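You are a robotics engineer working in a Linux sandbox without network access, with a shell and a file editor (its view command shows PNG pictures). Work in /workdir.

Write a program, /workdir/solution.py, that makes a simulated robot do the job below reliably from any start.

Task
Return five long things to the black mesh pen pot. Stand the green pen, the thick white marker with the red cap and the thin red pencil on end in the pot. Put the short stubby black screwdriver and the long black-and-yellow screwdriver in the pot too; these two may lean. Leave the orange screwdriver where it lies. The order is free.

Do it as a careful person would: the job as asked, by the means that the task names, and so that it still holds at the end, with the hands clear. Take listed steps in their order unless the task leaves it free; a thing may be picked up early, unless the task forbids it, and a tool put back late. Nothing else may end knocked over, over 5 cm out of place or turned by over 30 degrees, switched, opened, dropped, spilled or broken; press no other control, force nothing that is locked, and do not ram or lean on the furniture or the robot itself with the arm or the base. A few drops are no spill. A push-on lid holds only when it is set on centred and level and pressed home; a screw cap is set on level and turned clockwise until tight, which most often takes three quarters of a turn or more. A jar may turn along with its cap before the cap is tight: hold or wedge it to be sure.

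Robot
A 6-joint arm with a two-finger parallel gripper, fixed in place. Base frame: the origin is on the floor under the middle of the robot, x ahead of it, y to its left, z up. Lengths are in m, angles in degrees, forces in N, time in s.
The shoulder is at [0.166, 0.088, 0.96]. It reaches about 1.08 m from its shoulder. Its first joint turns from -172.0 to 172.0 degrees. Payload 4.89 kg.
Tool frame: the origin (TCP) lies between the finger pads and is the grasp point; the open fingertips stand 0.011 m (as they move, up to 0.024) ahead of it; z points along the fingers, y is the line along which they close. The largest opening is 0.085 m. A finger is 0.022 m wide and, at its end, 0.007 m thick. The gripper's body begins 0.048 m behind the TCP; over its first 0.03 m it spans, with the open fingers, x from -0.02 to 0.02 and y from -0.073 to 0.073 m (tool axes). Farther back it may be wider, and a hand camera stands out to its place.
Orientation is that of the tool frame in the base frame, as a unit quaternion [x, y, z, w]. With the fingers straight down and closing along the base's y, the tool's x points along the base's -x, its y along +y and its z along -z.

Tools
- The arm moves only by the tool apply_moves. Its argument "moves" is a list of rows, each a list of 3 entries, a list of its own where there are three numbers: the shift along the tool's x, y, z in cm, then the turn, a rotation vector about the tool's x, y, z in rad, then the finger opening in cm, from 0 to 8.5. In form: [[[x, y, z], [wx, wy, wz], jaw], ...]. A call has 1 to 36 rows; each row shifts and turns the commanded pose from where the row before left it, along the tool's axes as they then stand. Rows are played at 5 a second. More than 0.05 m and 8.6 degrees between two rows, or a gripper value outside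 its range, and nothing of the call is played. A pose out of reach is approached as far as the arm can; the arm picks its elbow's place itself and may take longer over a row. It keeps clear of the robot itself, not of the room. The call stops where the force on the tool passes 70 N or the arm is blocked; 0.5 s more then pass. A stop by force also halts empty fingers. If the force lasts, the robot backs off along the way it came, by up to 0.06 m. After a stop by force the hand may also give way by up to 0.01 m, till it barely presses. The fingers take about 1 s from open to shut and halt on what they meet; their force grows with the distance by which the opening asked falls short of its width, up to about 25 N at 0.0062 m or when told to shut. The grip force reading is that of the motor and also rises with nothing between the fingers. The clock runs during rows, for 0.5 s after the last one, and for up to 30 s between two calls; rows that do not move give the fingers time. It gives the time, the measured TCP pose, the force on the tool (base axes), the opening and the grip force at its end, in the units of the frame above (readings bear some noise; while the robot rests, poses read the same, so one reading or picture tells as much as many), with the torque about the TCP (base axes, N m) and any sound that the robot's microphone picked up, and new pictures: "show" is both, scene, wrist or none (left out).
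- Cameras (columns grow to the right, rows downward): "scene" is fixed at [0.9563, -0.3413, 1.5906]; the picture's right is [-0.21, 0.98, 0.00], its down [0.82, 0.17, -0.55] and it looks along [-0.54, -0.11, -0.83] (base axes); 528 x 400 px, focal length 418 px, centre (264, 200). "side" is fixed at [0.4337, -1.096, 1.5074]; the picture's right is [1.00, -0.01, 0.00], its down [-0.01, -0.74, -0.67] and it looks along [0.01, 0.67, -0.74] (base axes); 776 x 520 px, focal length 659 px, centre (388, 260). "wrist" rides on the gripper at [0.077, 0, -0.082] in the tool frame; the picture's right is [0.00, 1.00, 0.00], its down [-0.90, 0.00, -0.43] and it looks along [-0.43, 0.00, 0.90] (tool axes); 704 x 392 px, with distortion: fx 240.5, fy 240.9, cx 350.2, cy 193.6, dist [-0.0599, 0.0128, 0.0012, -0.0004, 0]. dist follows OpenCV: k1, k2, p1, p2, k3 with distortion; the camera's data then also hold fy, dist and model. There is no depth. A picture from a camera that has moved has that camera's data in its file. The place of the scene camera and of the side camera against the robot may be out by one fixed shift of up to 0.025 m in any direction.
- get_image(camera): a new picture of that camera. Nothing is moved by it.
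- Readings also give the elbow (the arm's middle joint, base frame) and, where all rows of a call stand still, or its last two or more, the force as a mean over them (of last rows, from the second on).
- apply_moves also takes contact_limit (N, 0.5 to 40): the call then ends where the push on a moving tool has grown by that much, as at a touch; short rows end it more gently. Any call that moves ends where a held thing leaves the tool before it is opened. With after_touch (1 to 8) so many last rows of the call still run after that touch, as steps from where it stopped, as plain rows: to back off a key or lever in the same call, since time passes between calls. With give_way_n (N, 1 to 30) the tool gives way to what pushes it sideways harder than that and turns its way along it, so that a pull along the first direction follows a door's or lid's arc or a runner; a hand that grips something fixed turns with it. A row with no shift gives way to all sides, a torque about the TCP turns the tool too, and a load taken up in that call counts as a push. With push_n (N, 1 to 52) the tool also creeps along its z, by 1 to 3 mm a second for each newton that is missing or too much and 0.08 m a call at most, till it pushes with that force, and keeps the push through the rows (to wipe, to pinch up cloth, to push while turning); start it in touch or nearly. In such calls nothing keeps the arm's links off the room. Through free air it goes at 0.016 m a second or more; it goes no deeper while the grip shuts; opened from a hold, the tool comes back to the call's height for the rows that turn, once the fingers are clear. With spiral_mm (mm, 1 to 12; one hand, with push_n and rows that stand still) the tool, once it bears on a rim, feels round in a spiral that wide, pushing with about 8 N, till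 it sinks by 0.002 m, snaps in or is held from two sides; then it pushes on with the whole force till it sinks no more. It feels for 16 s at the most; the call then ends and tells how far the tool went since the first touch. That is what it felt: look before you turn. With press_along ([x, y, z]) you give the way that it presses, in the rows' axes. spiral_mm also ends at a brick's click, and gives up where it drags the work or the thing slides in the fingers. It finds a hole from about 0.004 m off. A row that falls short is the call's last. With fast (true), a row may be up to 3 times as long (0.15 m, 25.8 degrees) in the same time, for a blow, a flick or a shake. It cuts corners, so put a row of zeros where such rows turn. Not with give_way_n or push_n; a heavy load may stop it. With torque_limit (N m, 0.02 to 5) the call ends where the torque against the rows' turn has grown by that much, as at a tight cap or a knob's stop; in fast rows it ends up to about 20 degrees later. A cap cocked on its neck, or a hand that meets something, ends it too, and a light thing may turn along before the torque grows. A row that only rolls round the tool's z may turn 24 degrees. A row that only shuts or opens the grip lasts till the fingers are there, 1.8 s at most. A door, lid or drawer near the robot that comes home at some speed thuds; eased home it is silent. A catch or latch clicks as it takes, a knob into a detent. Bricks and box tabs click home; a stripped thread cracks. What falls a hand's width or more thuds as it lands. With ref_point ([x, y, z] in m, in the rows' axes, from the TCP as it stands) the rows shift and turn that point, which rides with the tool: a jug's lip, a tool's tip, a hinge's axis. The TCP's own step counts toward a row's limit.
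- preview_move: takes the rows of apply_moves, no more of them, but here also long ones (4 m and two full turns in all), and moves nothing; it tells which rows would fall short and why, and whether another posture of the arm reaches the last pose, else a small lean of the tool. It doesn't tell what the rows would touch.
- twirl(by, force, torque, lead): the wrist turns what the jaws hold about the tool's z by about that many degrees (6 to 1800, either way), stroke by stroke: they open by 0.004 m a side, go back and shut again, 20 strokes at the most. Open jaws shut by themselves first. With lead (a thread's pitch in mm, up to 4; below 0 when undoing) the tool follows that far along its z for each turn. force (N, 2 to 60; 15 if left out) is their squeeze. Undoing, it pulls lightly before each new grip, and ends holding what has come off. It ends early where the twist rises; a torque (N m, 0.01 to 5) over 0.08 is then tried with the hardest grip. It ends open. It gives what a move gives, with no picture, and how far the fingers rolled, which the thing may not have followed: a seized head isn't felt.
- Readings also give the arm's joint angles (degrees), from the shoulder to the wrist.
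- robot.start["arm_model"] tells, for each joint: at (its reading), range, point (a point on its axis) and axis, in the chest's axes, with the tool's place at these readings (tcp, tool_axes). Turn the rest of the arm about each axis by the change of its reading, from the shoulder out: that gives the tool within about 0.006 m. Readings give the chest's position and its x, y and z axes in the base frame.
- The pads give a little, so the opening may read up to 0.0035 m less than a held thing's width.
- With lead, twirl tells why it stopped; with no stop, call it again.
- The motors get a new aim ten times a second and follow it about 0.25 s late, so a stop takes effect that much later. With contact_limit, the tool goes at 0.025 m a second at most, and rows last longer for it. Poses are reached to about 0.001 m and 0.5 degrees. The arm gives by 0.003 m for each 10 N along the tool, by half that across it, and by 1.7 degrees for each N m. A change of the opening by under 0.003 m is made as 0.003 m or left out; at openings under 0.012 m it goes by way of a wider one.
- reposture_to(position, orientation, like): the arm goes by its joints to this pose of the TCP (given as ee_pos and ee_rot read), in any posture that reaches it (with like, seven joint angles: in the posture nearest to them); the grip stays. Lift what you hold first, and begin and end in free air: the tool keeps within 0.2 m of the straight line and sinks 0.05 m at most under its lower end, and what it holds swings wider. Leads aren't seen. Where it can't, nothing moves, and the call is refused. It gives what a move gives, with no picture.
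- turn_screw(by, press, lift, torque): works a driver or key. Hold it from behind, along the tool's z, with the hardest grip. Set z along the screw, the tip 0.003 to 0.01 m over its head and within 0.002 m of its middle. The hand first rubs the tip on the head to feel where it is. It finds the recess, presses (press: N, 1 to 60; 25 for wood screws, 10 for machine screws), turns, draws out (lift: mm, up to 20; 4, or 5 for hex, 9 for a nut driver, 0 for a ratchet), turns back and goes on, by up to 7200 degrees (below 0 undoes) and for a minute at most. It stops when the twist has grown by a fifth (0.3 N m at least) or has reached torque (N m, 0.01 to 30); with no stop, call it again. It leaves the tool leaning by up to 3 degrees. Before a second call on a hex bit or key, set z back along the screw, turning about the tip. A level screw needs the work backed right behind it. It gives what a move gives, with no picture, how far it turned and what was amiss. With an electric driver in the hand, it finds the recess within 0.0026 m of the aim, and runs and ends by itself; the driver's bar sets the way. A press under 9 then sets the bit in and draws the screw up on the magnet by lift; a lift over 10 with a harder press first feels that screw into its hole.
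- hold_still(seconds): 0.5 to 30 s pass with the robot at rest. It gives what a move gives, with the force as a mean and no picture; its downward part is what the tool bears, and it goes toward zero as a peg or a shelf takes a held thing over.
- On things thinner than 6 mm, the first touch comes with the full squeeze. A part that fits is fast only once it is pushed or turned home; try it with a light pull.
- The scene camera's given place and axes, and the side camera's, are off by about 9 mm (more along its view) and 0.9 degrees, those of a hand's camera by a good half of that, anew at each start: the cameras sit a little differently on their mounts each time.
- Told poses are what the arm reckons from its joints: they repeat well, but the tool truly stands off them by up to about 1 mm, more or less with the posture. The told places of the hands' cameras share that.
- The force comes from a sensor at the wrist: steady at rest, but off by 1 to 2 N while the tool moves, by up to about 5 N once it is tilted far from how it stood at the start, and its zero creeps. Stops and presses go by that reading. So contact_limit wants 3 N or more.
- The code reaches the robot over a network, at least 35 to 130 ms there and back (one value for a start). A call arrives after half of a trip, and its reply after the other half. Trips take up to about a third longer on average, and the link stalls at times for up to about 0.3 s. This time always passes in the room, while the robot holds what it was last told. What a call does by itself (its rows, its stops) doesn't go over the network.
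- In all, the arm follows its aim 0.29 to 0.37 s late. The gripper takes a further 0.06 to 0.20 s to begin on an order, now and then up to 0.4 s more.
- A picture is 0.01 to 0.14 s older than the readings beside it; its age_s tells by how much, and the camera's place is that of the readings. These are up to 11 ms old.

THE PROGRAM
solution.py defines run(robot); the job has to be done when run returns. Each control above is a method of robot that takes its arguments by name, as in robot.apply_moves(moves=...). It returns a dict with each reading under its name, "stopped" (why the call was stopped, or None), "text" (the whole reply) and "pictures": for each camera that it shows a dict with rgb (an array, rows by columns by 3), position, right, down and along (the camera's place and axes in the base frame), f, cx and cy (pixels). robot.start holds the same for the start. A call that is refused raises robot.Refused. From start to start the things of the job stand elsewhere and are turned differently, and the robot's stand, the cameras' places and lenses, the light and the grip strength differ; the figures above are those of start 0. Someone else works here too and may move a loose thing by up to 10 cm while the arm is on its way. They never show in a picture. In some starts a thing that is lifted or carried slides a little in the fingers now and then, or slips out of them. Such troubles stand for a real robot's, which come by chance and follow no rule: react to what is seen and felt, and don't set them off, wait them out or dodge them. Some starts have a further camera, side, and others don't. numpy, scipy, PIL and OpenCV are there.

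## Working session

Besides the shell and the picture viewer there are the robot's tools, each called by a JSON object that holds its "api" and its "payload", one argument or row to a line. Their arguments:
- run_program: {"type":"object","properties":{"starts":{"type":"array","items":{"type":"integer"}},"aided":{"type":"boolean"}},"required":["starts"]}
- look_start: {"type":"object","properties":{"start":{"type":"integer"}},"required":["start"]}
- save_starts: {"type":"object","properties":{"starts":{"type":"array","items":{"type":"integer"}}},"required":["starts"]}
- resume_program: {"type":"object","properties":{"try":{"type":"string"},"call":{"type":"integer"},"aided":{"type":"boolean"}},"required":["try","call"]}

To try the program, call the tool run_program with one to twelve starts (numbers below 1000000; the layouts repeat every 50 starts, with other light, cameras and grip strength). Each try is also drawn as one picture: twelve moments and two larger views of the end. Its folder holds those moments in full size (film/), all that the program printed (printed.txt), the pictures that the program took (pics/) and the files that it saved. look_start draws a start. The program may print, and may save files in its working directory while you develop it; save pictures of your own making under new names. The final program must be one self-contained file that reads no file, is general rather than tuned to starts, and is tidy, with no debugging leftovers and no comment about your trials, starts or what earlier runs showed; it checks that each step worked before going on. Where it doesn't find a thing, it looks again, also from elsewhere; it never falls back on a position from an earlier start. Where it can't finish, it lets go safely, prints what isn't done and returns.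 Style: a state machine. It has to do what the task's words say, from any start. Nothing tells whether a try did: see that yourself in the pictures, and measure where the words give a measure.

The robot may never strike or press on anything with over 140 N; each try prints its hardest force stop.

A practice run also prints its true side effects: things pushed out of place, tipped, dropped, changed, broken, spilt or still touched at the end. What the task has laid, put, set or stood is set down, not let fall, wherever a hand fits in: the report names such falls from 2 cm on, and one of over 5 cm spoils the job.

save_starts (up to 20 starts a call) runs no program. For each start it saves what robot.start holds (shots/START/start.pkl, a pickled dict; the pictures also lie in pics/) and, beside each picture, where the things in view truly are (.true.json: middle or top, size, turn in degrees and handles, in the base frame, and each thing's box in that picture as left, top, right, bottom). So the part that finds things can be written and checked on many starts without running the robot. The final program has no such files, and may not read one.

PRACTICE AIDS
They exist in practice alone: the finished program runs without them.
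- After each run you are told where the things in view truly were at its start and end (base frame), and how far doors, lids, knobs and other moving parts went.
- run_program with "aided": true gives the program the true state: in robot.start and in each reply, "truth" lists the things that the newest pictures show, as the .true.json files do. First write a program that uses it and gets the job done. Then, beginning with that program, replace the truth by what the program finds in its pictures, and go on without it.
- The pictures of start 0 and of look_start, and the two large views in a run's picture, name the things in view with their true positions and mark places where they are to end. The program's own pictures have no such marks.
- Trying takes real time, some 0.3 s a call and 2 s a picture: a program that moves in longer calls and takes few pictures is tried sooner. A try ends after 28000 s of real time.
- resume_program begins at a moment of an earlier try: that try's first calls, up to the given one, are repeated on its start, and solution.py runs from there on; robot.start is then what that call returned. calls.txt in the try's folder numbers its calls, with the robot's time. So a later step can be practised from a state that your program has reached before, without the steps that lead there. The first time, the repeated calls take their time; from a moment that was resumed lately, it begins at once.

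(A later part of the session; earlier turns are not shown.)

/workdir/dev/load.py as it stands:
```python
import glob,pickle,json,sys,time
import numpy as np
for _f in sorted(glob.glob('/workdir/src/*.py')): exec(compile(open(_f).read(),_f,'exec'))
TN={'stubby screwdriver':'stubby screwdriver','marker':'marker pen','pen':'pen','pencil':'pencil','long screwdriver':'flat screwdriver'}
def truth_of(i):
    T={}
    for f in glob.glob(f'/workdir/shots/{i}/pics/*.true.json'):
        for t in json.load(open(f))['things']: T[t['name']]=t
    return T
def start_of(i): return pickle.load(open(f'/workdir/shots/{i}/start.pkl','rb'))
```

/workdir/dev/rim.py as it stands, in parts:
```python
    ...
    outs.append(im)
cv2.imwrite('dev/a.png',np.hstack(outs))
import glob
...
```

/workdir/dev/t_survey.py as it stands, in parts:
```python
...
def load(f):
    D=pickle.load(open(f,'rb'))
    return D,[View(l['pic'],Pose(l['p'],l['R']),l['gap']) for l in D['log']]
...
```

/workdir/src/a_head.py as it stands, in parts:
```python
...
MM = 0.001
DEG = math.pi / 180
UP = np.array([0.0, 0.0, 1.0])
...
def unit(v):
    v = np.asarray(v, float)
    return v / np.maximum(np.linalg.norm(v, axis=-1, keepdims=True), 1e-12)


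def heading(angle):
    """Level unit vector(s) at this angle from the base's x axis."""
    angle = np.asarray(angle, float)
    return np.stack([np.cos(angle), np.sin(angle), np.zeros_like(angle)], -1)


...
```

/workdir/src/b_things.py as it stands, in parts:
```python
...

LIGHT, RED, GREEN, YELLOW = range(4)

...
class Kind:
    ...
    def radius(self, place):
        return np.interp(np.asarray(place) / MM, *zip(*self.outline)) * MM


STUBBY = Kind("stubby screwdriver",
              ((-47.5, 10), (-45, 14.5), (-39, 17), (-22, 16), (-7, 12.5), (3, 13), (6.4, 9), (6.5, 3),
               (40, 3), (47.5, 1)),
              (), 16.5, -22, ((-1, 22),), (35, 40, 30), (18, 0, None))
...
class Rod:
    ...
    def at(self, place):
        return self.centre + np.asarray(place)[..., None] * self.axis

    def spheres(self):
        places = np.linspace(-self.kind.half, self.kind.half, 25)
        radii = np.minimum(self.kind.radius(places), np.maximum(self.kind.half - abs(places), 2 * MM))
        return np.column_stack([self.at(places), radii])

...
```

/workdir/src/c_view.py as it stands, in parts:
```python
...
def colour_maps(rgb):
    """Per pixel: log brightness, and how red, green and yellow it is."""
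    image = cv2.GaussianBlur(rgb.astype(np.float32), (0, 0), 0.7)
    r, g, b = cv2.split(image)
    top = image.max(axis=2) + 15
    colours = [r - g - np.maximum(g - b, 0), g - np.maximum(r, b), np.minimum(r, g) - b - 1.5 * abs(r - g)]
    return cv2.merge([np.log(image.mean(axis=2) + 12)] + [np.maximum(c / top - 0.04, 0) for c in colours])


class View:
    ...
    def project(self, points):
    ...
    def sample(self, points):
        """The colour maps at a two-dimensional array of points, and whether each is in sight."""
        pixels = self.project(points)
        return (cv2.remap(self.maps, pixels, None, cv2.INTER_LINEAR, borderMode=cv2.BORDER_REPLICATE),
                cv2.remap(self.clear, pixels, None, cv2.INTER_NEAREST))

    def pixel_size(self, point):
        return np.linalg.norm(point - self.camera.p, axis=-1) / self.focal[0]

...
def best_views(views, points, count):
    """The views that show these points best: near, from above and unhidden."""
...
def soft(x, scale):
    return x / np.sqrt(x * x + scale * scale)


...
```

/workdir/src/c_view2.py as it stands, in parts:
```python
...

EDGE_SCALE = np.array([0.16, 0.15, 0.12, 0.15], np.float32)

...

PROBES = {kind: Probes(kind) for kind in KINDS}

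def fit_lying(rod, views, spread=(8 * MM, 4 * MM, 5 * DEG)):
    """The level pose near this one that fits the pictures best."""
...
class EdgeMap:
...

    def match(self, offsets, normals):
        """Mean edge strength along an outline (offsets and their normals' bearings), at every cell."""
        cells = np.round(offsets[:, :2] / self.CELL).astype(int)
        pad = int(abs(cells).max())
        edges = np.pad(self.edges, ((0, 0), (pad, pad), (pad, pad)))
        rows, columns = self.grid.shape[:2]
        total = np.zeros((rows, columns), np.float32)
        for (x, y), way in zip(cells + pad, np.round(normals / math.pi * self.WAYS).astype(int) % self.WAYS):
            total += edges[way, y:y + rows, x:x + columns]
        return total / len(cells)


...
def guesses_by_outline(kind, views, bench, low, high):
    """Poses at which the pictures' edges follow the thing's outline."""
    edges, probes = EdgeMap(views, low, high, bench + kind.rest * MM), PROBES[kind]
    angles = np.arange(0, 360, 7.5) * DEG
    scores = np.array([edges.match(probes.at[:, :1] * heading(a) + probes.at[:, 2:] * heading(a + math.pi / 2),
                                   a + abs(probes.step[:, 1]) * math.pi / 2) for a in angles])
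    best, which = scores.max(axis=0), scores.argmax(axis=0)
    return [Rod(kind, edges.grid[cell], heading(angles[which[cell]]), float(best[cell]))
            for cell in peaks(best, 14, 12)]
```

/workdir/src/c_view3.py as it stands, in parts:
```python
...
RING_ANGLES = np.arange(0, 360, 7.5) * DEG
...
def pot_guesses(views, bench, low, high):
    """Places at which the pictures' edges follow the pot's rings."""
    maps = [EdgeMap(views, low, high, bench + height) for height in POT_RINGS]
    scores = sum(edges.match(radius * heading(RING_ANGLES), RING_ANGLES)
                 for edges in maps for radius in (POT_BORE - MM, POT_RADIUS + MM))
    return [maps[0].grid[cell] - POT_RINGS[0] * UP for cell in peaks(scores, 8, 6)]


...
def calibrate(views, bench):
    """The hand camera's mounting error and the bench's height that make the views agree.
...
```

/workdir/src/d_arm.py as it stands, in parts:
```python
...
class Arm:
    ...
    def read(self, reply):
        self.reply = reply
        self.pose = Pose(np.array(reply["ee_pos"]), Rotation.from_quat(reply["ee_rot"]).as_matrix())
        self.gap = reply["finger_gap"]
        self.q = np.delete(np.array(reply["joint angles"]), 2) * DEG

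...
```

```bash
cd /workdir; python3 - <<'E'
import re
p='/workdir/src/b_things.py'; s=open(p).read()
s=s.replace("LIGHT, RED, GREEN, YELLOW = range(4)","LIGHT, RED, GREEN, YELLOW, TINT = range(5)")
open(p,'w').write(s)
p='/workdir/src/c_view.py'; s=open(p).read()
s=s.replace('''"""Per pixel: log brightness, and how red, green and yellow it is."""''','''"""Per pixel: log brightness, how red, green and yellow it is, and how coloured at all."""''')
s=s.replace('''    colours = [r - g - np.maximum(g - b, 0), g - np.maximum(r, b), np.minimum(r, g) - b - 1.5 * abs(r - g)]
''','''    colours = [r - g - np.maximum(g - b, 0), g - np.maximum(r, b), np.minimum(r, g) - b - 1.5 * abs(r - g),
               0.8 * top - 12 - image.min(axis=2)]
''')
open(p,'w').write(s)
p='/workdir/src/c_view2.py'; s=open(p).read()
i=s.index('EDGE_SCALE'); j=s.index('PROBES = ')
s=s[:i]+'''EDGE_SCALE = np.array([0.2, 0.15, 0.12, 0.15], np.float32)


class Probes:
    """Where to test a picture for a thing.

    Pairs of points lie either side of its outline and of the borders of its bands. Pairs past its ends count
    against it, as does colour on its plain parts. Points are given along the axis, towards the camera and sideways.
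    """

    def __init__(self, kind):
        rows, plain = [], []  # rows: point, step along, step sideways, room inside, map, signed, weight

        def colour_at(place):
            return next((colour for low, high, colour in kind.bands if low <= place / MM <= high), None)

        def pair(point, step, room, colour, weight):
            rows.append((*point, *step, room, colour or LIGHT, colour is not None, weight))

        for place in np.arange(-kind.half + 3 * MM, kind.half - MM, 4 * MM):
            r, colour = float(kind.radius(place)), colour_at(place)
            if abs(kind.radius(place + MM) - kind.radius(place - MM)) < 2 * MM:
                for side in (-1, 1):
                    pair((place, 0, side * r), (0, side), r, colour, 0.5 if kind.bands and colour is None else 1)
            if not colour and not colour_at(place - 3 * MM) and not colour_at(place + 3 * MM):
                plain.append((place, r, 0))
        for low, high, colour in kind.bands:
            for place, way in ((low * MM, -1), (high * MM, 1)):
                r = float(kind.radius(place - way * 0.5 * MM))
                for angle in (-0.6, 0, 0.6) if kind.half - abs(place) > 2 * MM else ():
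                    pair((place, r * math.cos(angle), r * math.sin(angle)), (way, 0), (high - low) * MM / 2, colour, 1.5)
        for way in (-1, 1):
            end = way * kind.half
            r = float(kind.radius(end))
            for share in (-0.7, 0, 0.7) if r > 2 * MM else (0,):
                pair((end, 0, share * r), (way, 0), 4 * MM, colour_at(end - way * 2 * MM), 1)
        if not kind.bands:
            for (place, r), (after, thinner) in zip(kind.outline, kind.outline[1:]):
                for side in (-1, -0.7, 0.7, 1) if r - thinner > 5 * (after - place) else ():
                    pair(((place - 1) * MM, 0, side * r * MM), (1, 0), 4 * MM, None, 1)
            for way, past, side in itertools.product((-1, 1), (8 * MM, 14 * MM, 20 * MM), (-1, 1)):
                r = float(kind.radius(way * (kind.half - 8 * MM)))
                pair((way * (kind.half + past), 0, side * r), (0, side), r, None, -1.5)
        table = np.array(rows, float)
        self.at, self.step, self.room = table[:, :3], table[:, 3:5], table[:, 5]
        self.map, self.signed, self.weight = table[:, 6].astype(int), table[:, 7] > 0, table[:, 8]
        self.plain = np.array(plain)

    def score(self, views, centres, axes, reach):
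        """For many poses at once: from about 0 on a bare bench to about 1 on the thing itself."""
        count = len(self.at)
        index = np.arange(count)
        way = np.column_stack([self.step[:, 0], np.zeros(count), self.step[:, 1]])
        total = seen = stain = 0
        for view in views:
            side = unit(np.cross(axes, view.camera.p - centres))
            frames = np.stack([axes, np.cross(side, axes), side], axis=1)
            step = reach * float(view.pixel_size(centres[0]))
            points = np.vstack([self.at - way * np.minimum(step, self.room)[:, None], self.at + way * step, self.plain])
            values, clear = view.sample(centres[:, None] + points @ frames)
            change = soft(values[:, index, self.map] - values[:, index + count, self.map], EDGE_SCALE[self.map])
            both = clear[:, :count] * clear[:, count:2 * count]
            total, seen = total + both * np.where(self.signed, change, abs(change)), seen + both
            stain = stain + (clear * soft(values[..., TINT], 0.15))[:, 2 * count:].mean(axis=1) / len(views)
        edges = (total + 0.1 * (seen == 0)) / np.maximum(seen, 1)
        return edges @ self.weight / np.maximum(self.weight, 0).sum() - 0.6 * stain


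'''+s[j:]
s=s.replace('''    angles = np.arange(0, 360, 7.5) * DEG
    scores = np.array([edges.match(probes.at[:, :1] * heading(a) + probes.at[:, 2:] * heading(a + math.pi / 2),
                                   a + abs(probes.step[:, 1]) * math.pi / 2) for a in angles])''','''    angles = np.arange(0, 360, 7.5) * DEG
    scores = np.array([edges.match(probes.at[:, :1] * heading(a) + probes.at[:, 2:] * heading(a + math.pi / 2),
                                   a + abs(probes.step[:, 1]) * math.pi / 2, probes.weight) for a in angles])''')
s=s.replace('''    def match(self, offsets, normals):''','''    def match(self, offsets, normals, weights):''')
s=s.replace('''        for (x, y), way in zip(cells + pad, np.round(normals / math.pi * self.WAYS).astype(int) % self.WAYS):
            total += edges[way, y:y + rows, x:x + columns]
''','''        ways = np.round(normals / math.pi * self.WAYS).astype(int) % self.WAYS
        for (x, y), way, weight in zip(cells + pad, ways, weights.tolist()):
            total += weight * edges[way, y:y + rows, x:x + columns]
''')
open(p,'w').write(s)
p='/workdir/src/c_view3.py'; s=open(p).read()
s=s.replace("edges.match(radius * heading(RING_ANGLES), RING_ANGLES)","edges.match(radius * heading(RING_ANGLES), RING_ANGLES, np.ones(len(RING_ANGLES)))")
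open(p,'w').write(s)
E
cat > dev/t_stub.py <<'E'
__name__='x'; exec(open('/workdir/dev/t_survey.py').read())
rows=[]
for f in sorted(glob.glob(sys.argv[1])):
    D,views=load(f); i=int(f.split('start')[1].split('/')[0]); T=truth_of(i%50)
    m,bench,n=calibrate(views,0.75); lo,hi=D['centre']-0.55,D['centre']+0.55
    g0=guesses_by_outline(STUBBY,views,bench,lo,hi); g=[fit_lying(r,views) for r in g0]; t=T['stubby screwdriver']
    o=np.argsort([-r.score for r in g])
    print(i,' '.join('%s%.2f/%.2f'%('*' if np.linalg.norm(g[k].centre-t['centre'])<0.01 else '',g[k].score,g0[k].score) for k in o[:7]))
    ims=[]
    for k in o[:7]:
        r=g[k]; v=best_views(views,r.spheres()[:,:3],1)
        s,w=np.meshgrid(np.arange(-70,70,.7),np.arange(-35,35,.7))
        P=r.centre+(s[...,None]*r.axis+w[...,None]*np.cross(r.axis,UP))*MM
        im=cv2.remap(D['log'][views.index(v[0])]['pic']['rgb'][:,:,::-1].copy(),v[0].project(P),None,1) if v else np.zeros(P.shape,np.uint8)
        cv2.putText(im,'%.2f'%r.score,(2,12),0,0.45,(0,255,255),1); ims.append(im)
    rows.append(np.hstack(ims))
cv2.imwrite('dev/a.png',np.vstack(rows))
E
python3 dev/t_stub.py 'runs/006_start*/log.pkl'
```

```text
0 0.61/0.16 0.61/0.19 0.59/0.18 0.57/0.22 *0.55/0.18 0.52/0.17 0.49/0.18
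1 0.63/0.25 *0.63/0.21 0.59/0.20 0.56/0.22 0.54/0.21 0.48/0.21 0.45/0.20
2 *0.68/0.23 0.59/0.21 0.58/0.18 0.57/0.19 0.47/0.18 0.46/0.17 0.45/0.22
3 0.58/0.24 0.57/0.24 0.57/0.22 0.54/0.20 0.50/0.19 0.47/0.18 0.45/0.18
4 0.63/0.18 *0.61/0.23 0.57/0.15 0.55/0.17 0.53/0.16 0.50/0.19 0.45/0.20
5 *0.60/0.16 0.56/0.15 0.52/0.17 0.50/0.16 0.49/0.17 0.47/0.20 0.46/0.21
6 *0.71/0.23 0.59/0.21 0.58/0.18 0.54/0.24 0.54/0.23 0.51/0.20 0.49/0.18
7 *0.66/0.22 0.61/0.26 0.60/0.24 0.57/0.17 0.56/0.25 0.56/0.26 0.54/0.23
8 0.64/0.18 0.58/0.22 0.54/0.18 0.53/0.22 0.51/0.19 0.50/0.18 0.48/0.20
9 0.60/0.24 0.58/0.24 0.57/0.19 0.55/0.23 0.51/0.19 0.51/0.20 0.50/0.21
```

View /workdir/dev/a.png

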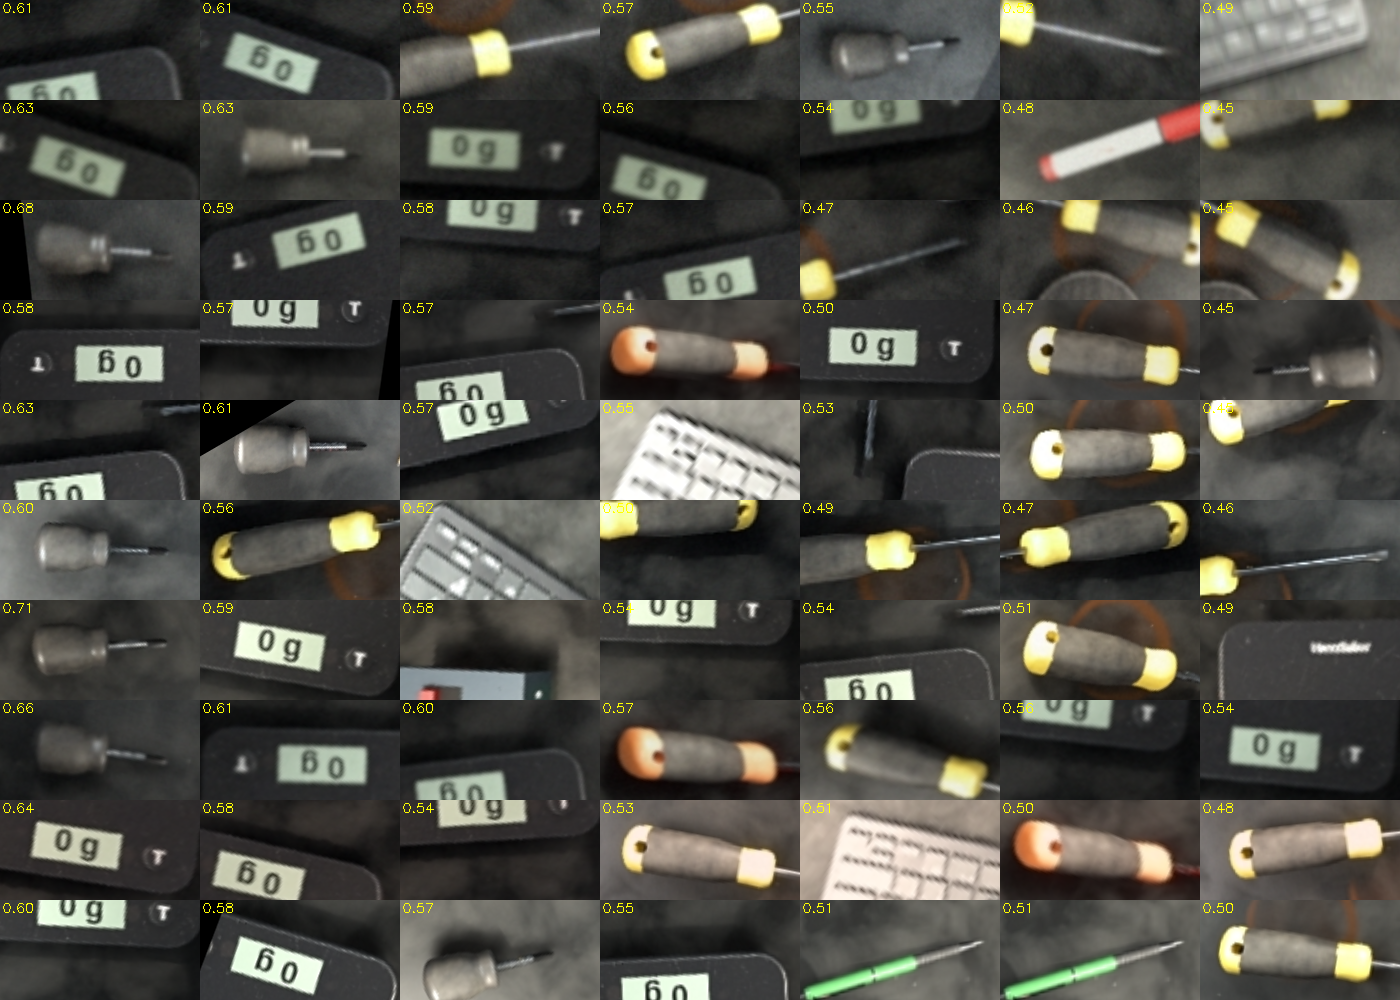

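```bash
cd /workdir && ls -la . src dev runs | head -100 && wc -l src/*.py dev/*.py
```

```text
.:
total 64
drwxr-xr-x  8 agent agent  4096 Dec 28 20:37 .
drwxr-xr-x 22 root  root   4096 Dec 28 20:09 ..
drwxr-xr-x  2 agent agent  4096 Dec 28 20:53 dev
drwxr-xr-x  2 agent agent  4096 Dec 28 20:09 pics
drwxr-xr-x 15 agent agent  4096 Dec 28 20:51 runs
drwxr-xr-x 42 agent agent  4096 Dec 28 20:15 shots
-rw-r--r--  1 agent agent 32147 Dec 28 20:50 solution.py
drwxr-xr-x  2 agent agent  4096 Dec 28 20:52 src
drwxr-xr-x  3 agent agent  4096 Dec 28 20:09 start0

dev:
total 4776
drwxr-xr-x 2 agent agent    4096 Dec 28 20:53 .
drwxr-xr-x 8 agent agent    4096 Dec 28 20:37 ..
-rw-r--r-- 1 agent agent 1622347 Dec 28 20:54 a.png
-rw-r--r-- 1 agent agent    1269 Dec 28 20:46 aim.py
-rw-r--r-- 1 agent agent 3192095 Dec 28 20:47 b.png
-rw-r--r-- 1 agent agent    4261 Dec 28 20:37 exp1.py
-rw-r--r-- 1 agent agent     973 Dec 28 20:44 exp2.py
-rw-r--r-- 1 agent agent    1890 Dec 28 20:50 exp3.py
-rw-r--r-- 1 agent agent    1532 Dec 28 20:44 exp_common.py
-rw-r--r-- 1 agent agent     547 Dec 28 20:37 kin_test.py
-rw-r--r-- 1 agent agent    1680 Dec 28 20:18 lib0.py
-rw-r--r-- 1 agent agent     525 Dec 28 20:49 load.py
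-rw-r--r-- 1 agent agent    1205 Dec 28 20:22 prof.py
-rw-r--r-- 1 agent agent     803 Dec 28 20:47 rim.py
-rw-r--r-- 1 agent agent     564 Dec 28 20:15 sheet.py
-rw-r--r-- 1 agent agent     573 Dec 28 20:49 t_fixed.py
-rw-r--r-- 1 agent agent    1084 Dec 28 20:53 t_stub.py
-rw-r--r-- 1 agent agent    1439 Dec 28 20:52 t_survey.py

runs:
total 60
drwxr-xr-x 15 agent agent 4096 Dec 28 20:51 .
drwxr-xr-x  8 agent agent 4096 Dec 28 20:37 ..
drwxr-xr-x  4 agent agent 4096 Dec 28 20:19 003_start0
drwxr-xr-x  4 agent agent 4096 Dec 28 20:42 004_start0
drwxr-xr-x  4 agent agent 4096 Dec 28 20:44 005_start0
drwxr-xr-x  4 agent agent 4096 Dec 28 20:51 006_start0
drwxr-xr-x  4 agent agent 4096 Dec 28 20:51 006_start1
drwxr-xr-x  4 agent agent 4096 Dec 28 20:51 006_start2
drwxr-xr-x  4 agent agent 4096 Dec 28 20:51 006_start3
drwxr-xr-x  4 agent agent 4096 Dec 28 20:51 006_start4
drwxr-xr-x  4 agent agent 4096 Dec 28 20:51 006_start5
drwxr-xr-x  4 agent agent 4096 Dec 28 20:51 006_start6
drwxr-xr-x  4 agent agent 4096 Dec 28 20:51 006_start7
drwxr-xr-x  4 agent agent 4096 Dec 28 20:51 006_start8
drwxr-xr-x  4 agent agent 4096 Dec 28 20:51 006_start9

src:
total 64
drwxr-xr-x 2 agent agent 4096 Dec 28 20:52 .
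drwxr-xr-x 8 agent agent 4096 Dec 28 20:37 ..
-rw-r--r-- 1 agent agent 2126 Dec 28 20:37 a_head.py
-rw-r--r-- 1 agent agent 3049 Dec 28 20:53 b_things.py
-rw-r--r-- 1 agent agent 1899 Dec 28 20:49 b_things2.py
-rw-r--r-- 1 agent agent 5231 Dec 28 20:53 c_view.py
-rw-r--r-- 1 agent agent 9318 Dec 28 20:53 c_view2.py
-rw-r--r-- 1 agent agent 5367 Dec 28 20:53 c_view3.py
-rw-r--r-- 1 agent agent 4995 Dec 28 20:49 d_arm.py
-rw-r--r-- 1 agent agent 4565 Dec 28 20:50 e_room.py
   77 src/a_head.py
   78 src/b_things.py
   36 src/b_things2.py
  114 src/c_view.py
  172 src/c_view2.py
  103 src/c_view3.py
  104 src/d_arm.py
   96 src/e_room.py
   20 dev/aim.py
   66 dev/exp1.py
   17 dev/exp2.py
   36 dev/exp3.py
   27 dev/exp_common.py
    6 dev/kin_test.py
   36 dev/lib0.py
   10 dev/load.py
   18 dev/prof.py
   15 dev/rim.py
   14 dev/sheet.py
   12 dev/t_fixed.py
   17 dev/t_stub.py
   21 dev/t_survey.py
 1095 total
```

```bash
cd /workdir && cat src/a_head.py src/b_things.py src/b_things2.py src/c_view.py
```

```text
"""Return five long things to the mesh pen pot.

Each thing is taken near one end with the hand tilted along it, swung upright,
lowered into its own part of the pot till it touches the bottom, and let go.
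All places come from the cameras: the things are modelled as bodies of
revolution with coloured bands, and the pot as two wire rings.

Lengths are in metres and angles in radians unless a name says otherwise.
"""
import itertools
import math
from dataclasses import dataclass, field

import cv2
import numpy as np
from scipy.optimize import least_squares
from scipy.spatial.transform import Rotation

MM = 0.001
DEG = math.pi / 180
UP = np.array([0.0, 0.0, 1.0])


# ---------------------------------------------------------------- geometry

def unit(v):
    v = np.asarray(v, float)
    return v / np.maximum(np.linalg.norm(v, axis=-1, keepdims=True), 1e-12)


def heading(angle):
    """Level unit vector(s) at this angle from the base's x axis."""
    angle = np.asarray(angle, float)
    return np.stack([np.cos(angle), np.sin(angle), np.zeros_like(angle)], -1)


def bearing(v):
    return math.atan2(v[1], v[0])


def turn(rotvec):
    return Rotation.from_rotvec(rotvec).as_matrix()


def turn_between(a, b):
    """Rotation vector, in the axes of a, that takes orientation a to b."""
    return Rotation.from_matrix(a.T @ b).as_rotvec()


def axes_from(z, x):
    """Orientation with this z axis and an x axis as near as can be to x."""
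    z = unit(z)
    x = unit(x - z * (x @ z))
    return np.column_stack([x, np.cross(z, x), z])


@dataclass
class Pose:
    p: np.ndarray
    R: np.ndarray

    def apply(self, points):
        return np.asarray(points) @ self.R.T + self.p

    def local(self, points):
        return (np.asarray(points) - self.p) @ self.R

    def shifted(self, shift):
        return Pose(self.p + shift, self.R)

    def towards(self, other, share):
        return Pose(self.p + share * (other.p - self.p), self.R @ turn(share * turn_between(self.R, other.R)))

    def apart(self, other):
        return np.linalg.norm(other.p - self.p), np.linalg.norm(turn_between(self.R, other.R))


# ---------------------------------------------------------------- the things

LIGHT, RED, GREEN, YELLOW, TINT = range(5)

BENCH_HEIGHT = 0.75  # nominal; measured at the start
POT_HEIGHT = 0.098
POT_RADIUS = 0.040
POT_BORE = 0.0375
POT_FLOOR = 0.003


@dataclass(frozen=True)
class Kind:
    """A long thing. Its figures are in mm, along its axis from its middle."""
    name: str
    outline: tuple  # (place, radius)
    bands: tuple  # (from, to, colour)
    rest: float  # height of the axis when it lies
    balance: float  # place to hold it at when it is only moved
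    grips: tuple  # (end that goes down, place of the fingertips)
    slants: tuple  # degrees between fingers and axis, best first
    slot: tuple  # its foot in the pot (ahead, left) and the bearing in degrees it leans to, or None

    @property
    def half(self):
        return self.outline[-1][0] * MM

    def radius(self, place):
        return np.interp(np.asarray(place) / MM, *zip(*self.outline)) * MM


STUBBY = Kind("stubby screwdriver",
              ((-47.5, 10), (-45, 14.5), (-39, 17), (-22, 16), (-7, 12.5), (3, 13), (6.4, 9), (6.5, 3),
               (40, 3), (47.5, 1)),
              (), 16.5, -22, ((-1, 22),), (35, 40, 30), (18, 0, None))
MARKER = Kind("marker",
              ((-67.5, 8.5), (18, 8.7), (20, 9.3), (62, 9.2), (67.5, 5)),
              ((-67.5, -62, RED), (-62, 18, LIGHT), (20, 67, RED)),
              9.2, 0, ((-1, 42), (1, -42)), (45, 55, 65, 75), (-3, 14, 100))
PEN = Kind("pen",
           ((-71, 2.4), (-64.1, 2.4), (-64, 4), (-60, 5), (54, 4.8), (71, 0.8)),
           ((-64, -14, GREEN), (-12, 19, GREEN)),
           5.0, 0, ((-1, 38), (1, -42)), (45, 55, 65, 75), (0, -13, -95))
PENCIL = Kind("pencil",
              ((-86, 3.6), (70, 3.9), (86, 0.6)),
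              ((-64, 71, RED),),
              3.6, 0, ((-1, 50), (1, -50)), (45, 55, 65, 75), (-8, -5, -150))
DRIVER = Kind("long screwdriver",
              ((-107, 6), (-103, 12.5), (-95, 16.3), (-50, 16), (-23, 12.3), (-6, 13), (2.9, 9), (3, 2.6),
               (107, 2.6)),
              ((-107, -92, YELLOW), (-23, 3, YELLOW)),
              15.5, -45, ((1, -52),), (45, 55, 65, 75), (-14, 3, 165))
KINDS = (STUBBY, MARKER, PEN, PENCIL, DRIVER)  # shortest first, so the hand always works above the rest


@dataclass
class Rod:
    """Where a long thing is, and how well the pictures bore that out."""
    kind: Kind
    centre: np.ndarray
    axis: np.ndarray
    score: float = 0.0

    def at(self, place):
        return self.centre + np.asarray(place)[..., None] * self.axis

    def spheres(self):
        places = np.linspace(-self.kind.half, self.kind.half, 25)
        radii = np.minimum(self.kind.radius(places), np.maximum(self.kind.half - abs(places), 2 * MM))
        return np.column_stack([self.at(places), radii])

    def moved(self, pose):
        return Rod(self.kind, pose.apply(self.centre), pose.R @ self.axis, self.score)

    def seen_from(self, pose):
        return Rod(self.kind, pose.local(self.centre), self.axis @ pose.R, self.score)


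# ---------------------------------------------------------------- the hand

FINGER_HALF_WIDTH = 0.011
WIDE_OPEN = 0.085


def fingertip_reach(gap):
    """How far the fingertips stand ahead of the TCP; they move on an arc."""
    return math.sqrt(0.0575 ** 2 - (gap / 2 - 0.0057) ** 2) - 0.0333


def hand_spheres(gap):
    """Fingers, gripper body and camera as rows of (x, y, z, radius) in the tool frame."""
    tip, half = fingertip_reach(gap), gap / 2
    finger = [(0.007, half + 0.004, tip - back, 0.004) for back in (0.004, 0.011, 0.018, 0.026)]
    finger += [(0.007, half + out, tip - back, 0.0065)
               for out, back in ((0.008, 0.032), (0.016, 0.041), (0.025, 0.051))]
    finger += [(0.012, half + 0.007, tip - 0.047, 0.008), (0.006, half / 2 + 0.041, -0.048, 0.012),
               (0.006, 0.058, -0.068, 0.014), (0.006, 0.05, -0.088, 0.016), (0.008, 0.02, -0.06, 0.014)]
    rows = [(sx * x, sy * y, z, r) for x, y, z, r in finger for sx in (-1, 1) for sy in (-1, 1)]
    rows += [(0, 0, -0.1, 0.042), (0, 0, -0.135, 0.045), (0.08, 0, -0.09, 0.026), (0.055, 0, -0.105, 0.02)]
    return np.array(rows)


def hand_outline(gap, tool):
    """Corner points of convex solids that hold the parts of the hand in the hand camera's sight."""
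    tip, half = fingertip_reach(gap), gap / 2
    parts = [[(0.0125, half - 0.001, tip + 0.002), (0.0125, half + 0.011, tip + 0.002),
              (0.0125, half - 0.001, tip - 0.04), (0.0125, half + 0.016, tip - 0.04)],
             [(0.016, half - 0.001, tip - 0.033), (0.016, half + 0.033, tip - 0.041),
              (0.022, half - 0.001, tip - 0.05), (0.022, 0.004, -0.075), (0.022, 0.078, -0.062)],
             [(0.03, 0, -0.062), (0.03, 0.045, -0.062), (0.03, 0, -0.075), (0.03, 0.045, -0.075)]]
    return [tool.apply([(sx * x, sy * y, z) for x, y, z in part for sx in (-1, 1)])
            for part in parts for sy in (-1, 1)]


# ---------------------------------------------------------------- pictures

def colour_maps(rgb):
    """Per pixel: log brightness, how red, green and yellow it is, and how coloured at all."""
    image = cv2.GaussianBlur(rgb.astype(np.float32), (0, 0), 0.7)
    r, g, b = cv2.split(image)
    top = image.max(axis=2) + 15
    colours = [r - g - np.maximum(g - b, 0), g - np.maximum(r, b), np.minimum(r, g) - b - 1.5 * abs(r - g),
               0.8 * top - 12 - image.min(axis=2)]
    return cv2.merge([np.log(image.mean(axis=2) + 12)] + [np.maximum(c / top - 0.04, 0) for c in colours])


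class View:
    """One picture, with its camera. For the hand camera, tool and gap say how the hand stood."""

    def __init__(self, picture, tool=None, gap=None):
        self.told = Pose(np.array(picture["position"]),
                         np.column_stack([picture["right"], picture["down"], picture["along"]]))
        self.camera = self.told
        self.tool = tool
        self.focal = np.array([picture["f"], picture.get("fy", picture["f"])])
        self.middle = np.array([picture["cx"], picture["cy"]])
        self.dist = np.array(picture.get("dist", np.zeros(5)), float)
        self.maps = colour_maps(picture["rgb"])
        self.clear = np.zeros(self.maps.shape[:2], np.float32)
        self.clear[2:-2, 2:-2] = 1
        if tool is not None:
            self.cover(hand_outline(gap, tool))

    def mount(self, error):
        """Correct the camera's told place by a shift and a turn along its own axes."""
        self.camera = Pose(self.told.apply(error[:3]), self.told.R @ turn(error[3:6]))
        return self

    def cover(self, solids):
        """Mark what these convex solids hide."""
        for corners in solids:
            pixels = self.project(corners)
            cv2.fillConvexPoly(self.clear, cv2.convexHull(pixels[pixels[:, 0] > -900].astype(np.int32)), 0)

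    def project(self, points):
        local = self.camera.local(points).astype(np.float32)
        depth = np.maximum(local[..., 2], 1e-4)
        x, y = local[..., 0] / depth, local[..., 1] / depth
        k1, k2, p1, p2, k3 = self.dist.tolist()
        r2 = np.minimum(x * x + y * y, 9)
        radial = 1 + r2 * (k1 + r2 * (k2 + r2 * k3))
        pixels = np.stack([x * radial + 2 * p1 * x * y + p2 * (r2 + 2 * x * x),
                           y * radial + 2 * p2 * x * y + p1 * (r2 + 2 * y * y)], -1)
        pixels = (pixels * self.focal + self.middle).astype(np.float32)
        pixels[r2 >= 9] = -1000
        return pixels

    def rays(self, pixels):
        """Directions, in the camera's axes, that these pixels look along."""
        matrix = np.array([[self.focal[0], 0, self.middle[0]], [0, self.focal[1], self.middle[1]], [0, 0, 1]])
        flat = cv2.undistortPointsIter(np.asarray(pixels, float).reshape(-1, 1, 2), matrix, self.dist, None, None,
                                       (cv2.TERM_CRITERIA_COUNT, 20, 0))[:, 0]
        return np.column_stack([flat, np.ones(len(flat))])

    def on_level(self, rays, height):
        rays = rays @ self.camera.R.T
        return self.camera.p + rays * ((height - self.camera.p[2]) / np.minimum(rays[:, 2:], -0.05))

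    def sample(self, points):
        """The colour maps at a two-dimensional array of points, and whether each is in sight."""
        pixels = self.project(points)
        return (cv2.remap(self.maps, pixels, None, cv2.INTER_LINEAR, borderMode=cv2.BORDER_REPLICATE),
                cv2.remap(self.clear, pixels, None, cv2.INTER_NEAREST))

    def pixel_size(self, point):
        return np.linalg.norm(point - self.camera.p, axis=-1) / self.focal[0]

    def sees(self, points):
        """The share of these points that is in sight."""
        return float(self.sample(np.atleast_2d(points)[None])[1].mean())


def level_grid(low, high, height, cell):
    x, y = np.meshgrid(np.arange(low[0], high[0], cell), np.arange(low[1], high[1], cell))
    return np.stack([x, y, np.full_like(x, height)], -1)


def best_views(views, points, count):
    """The views that show these points best: near, from above and unhidden."""
    middle = np.mean(points, axis=0)

    def worth(view):
        steep = max(unit(view.camera.p - middle)[2], 0.3)
        return view.sees(points) ** 2 * steep / view.pixel_size(middle)

    return [view for view in sorted(views, key=worth, reverse=True)[:count] if view.sees(points) > 0.3]


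def soft(x, scale):
    return x / np.sqrt(x * x + scale * scale)


def climb(score, spread, reaches=(3, 3, 3, 2, 2, 1.5, 1.2, 1.2, 1.2), tries=160):
    """Cross-entropy search round zero. score takes rows of offsets and a probe reach in pixels."""
    random = np.random.default_rng(0)
    spread = np.asarray(spread, float)
    mean, root = np.zeros(len(spread)), np.eye(len(spread))
    best = mean
    for reach in reaches:
        draws = mean + random.standard_normal((tries, len(spread))) @ root.T
        draws[0], draws[1] = mean, best
        scores = score(draws * spread, reach)
        order = np.argsort(-scores)[:tries // 8]
        best, mean = draws[order[0]], draws[order].mean(axis=0)
        root = np.linalg.cholesky(np.cov(draws[order].T) + 0.15 * root @ root.T)
    return best * spread, float(scores[order[0]])
```

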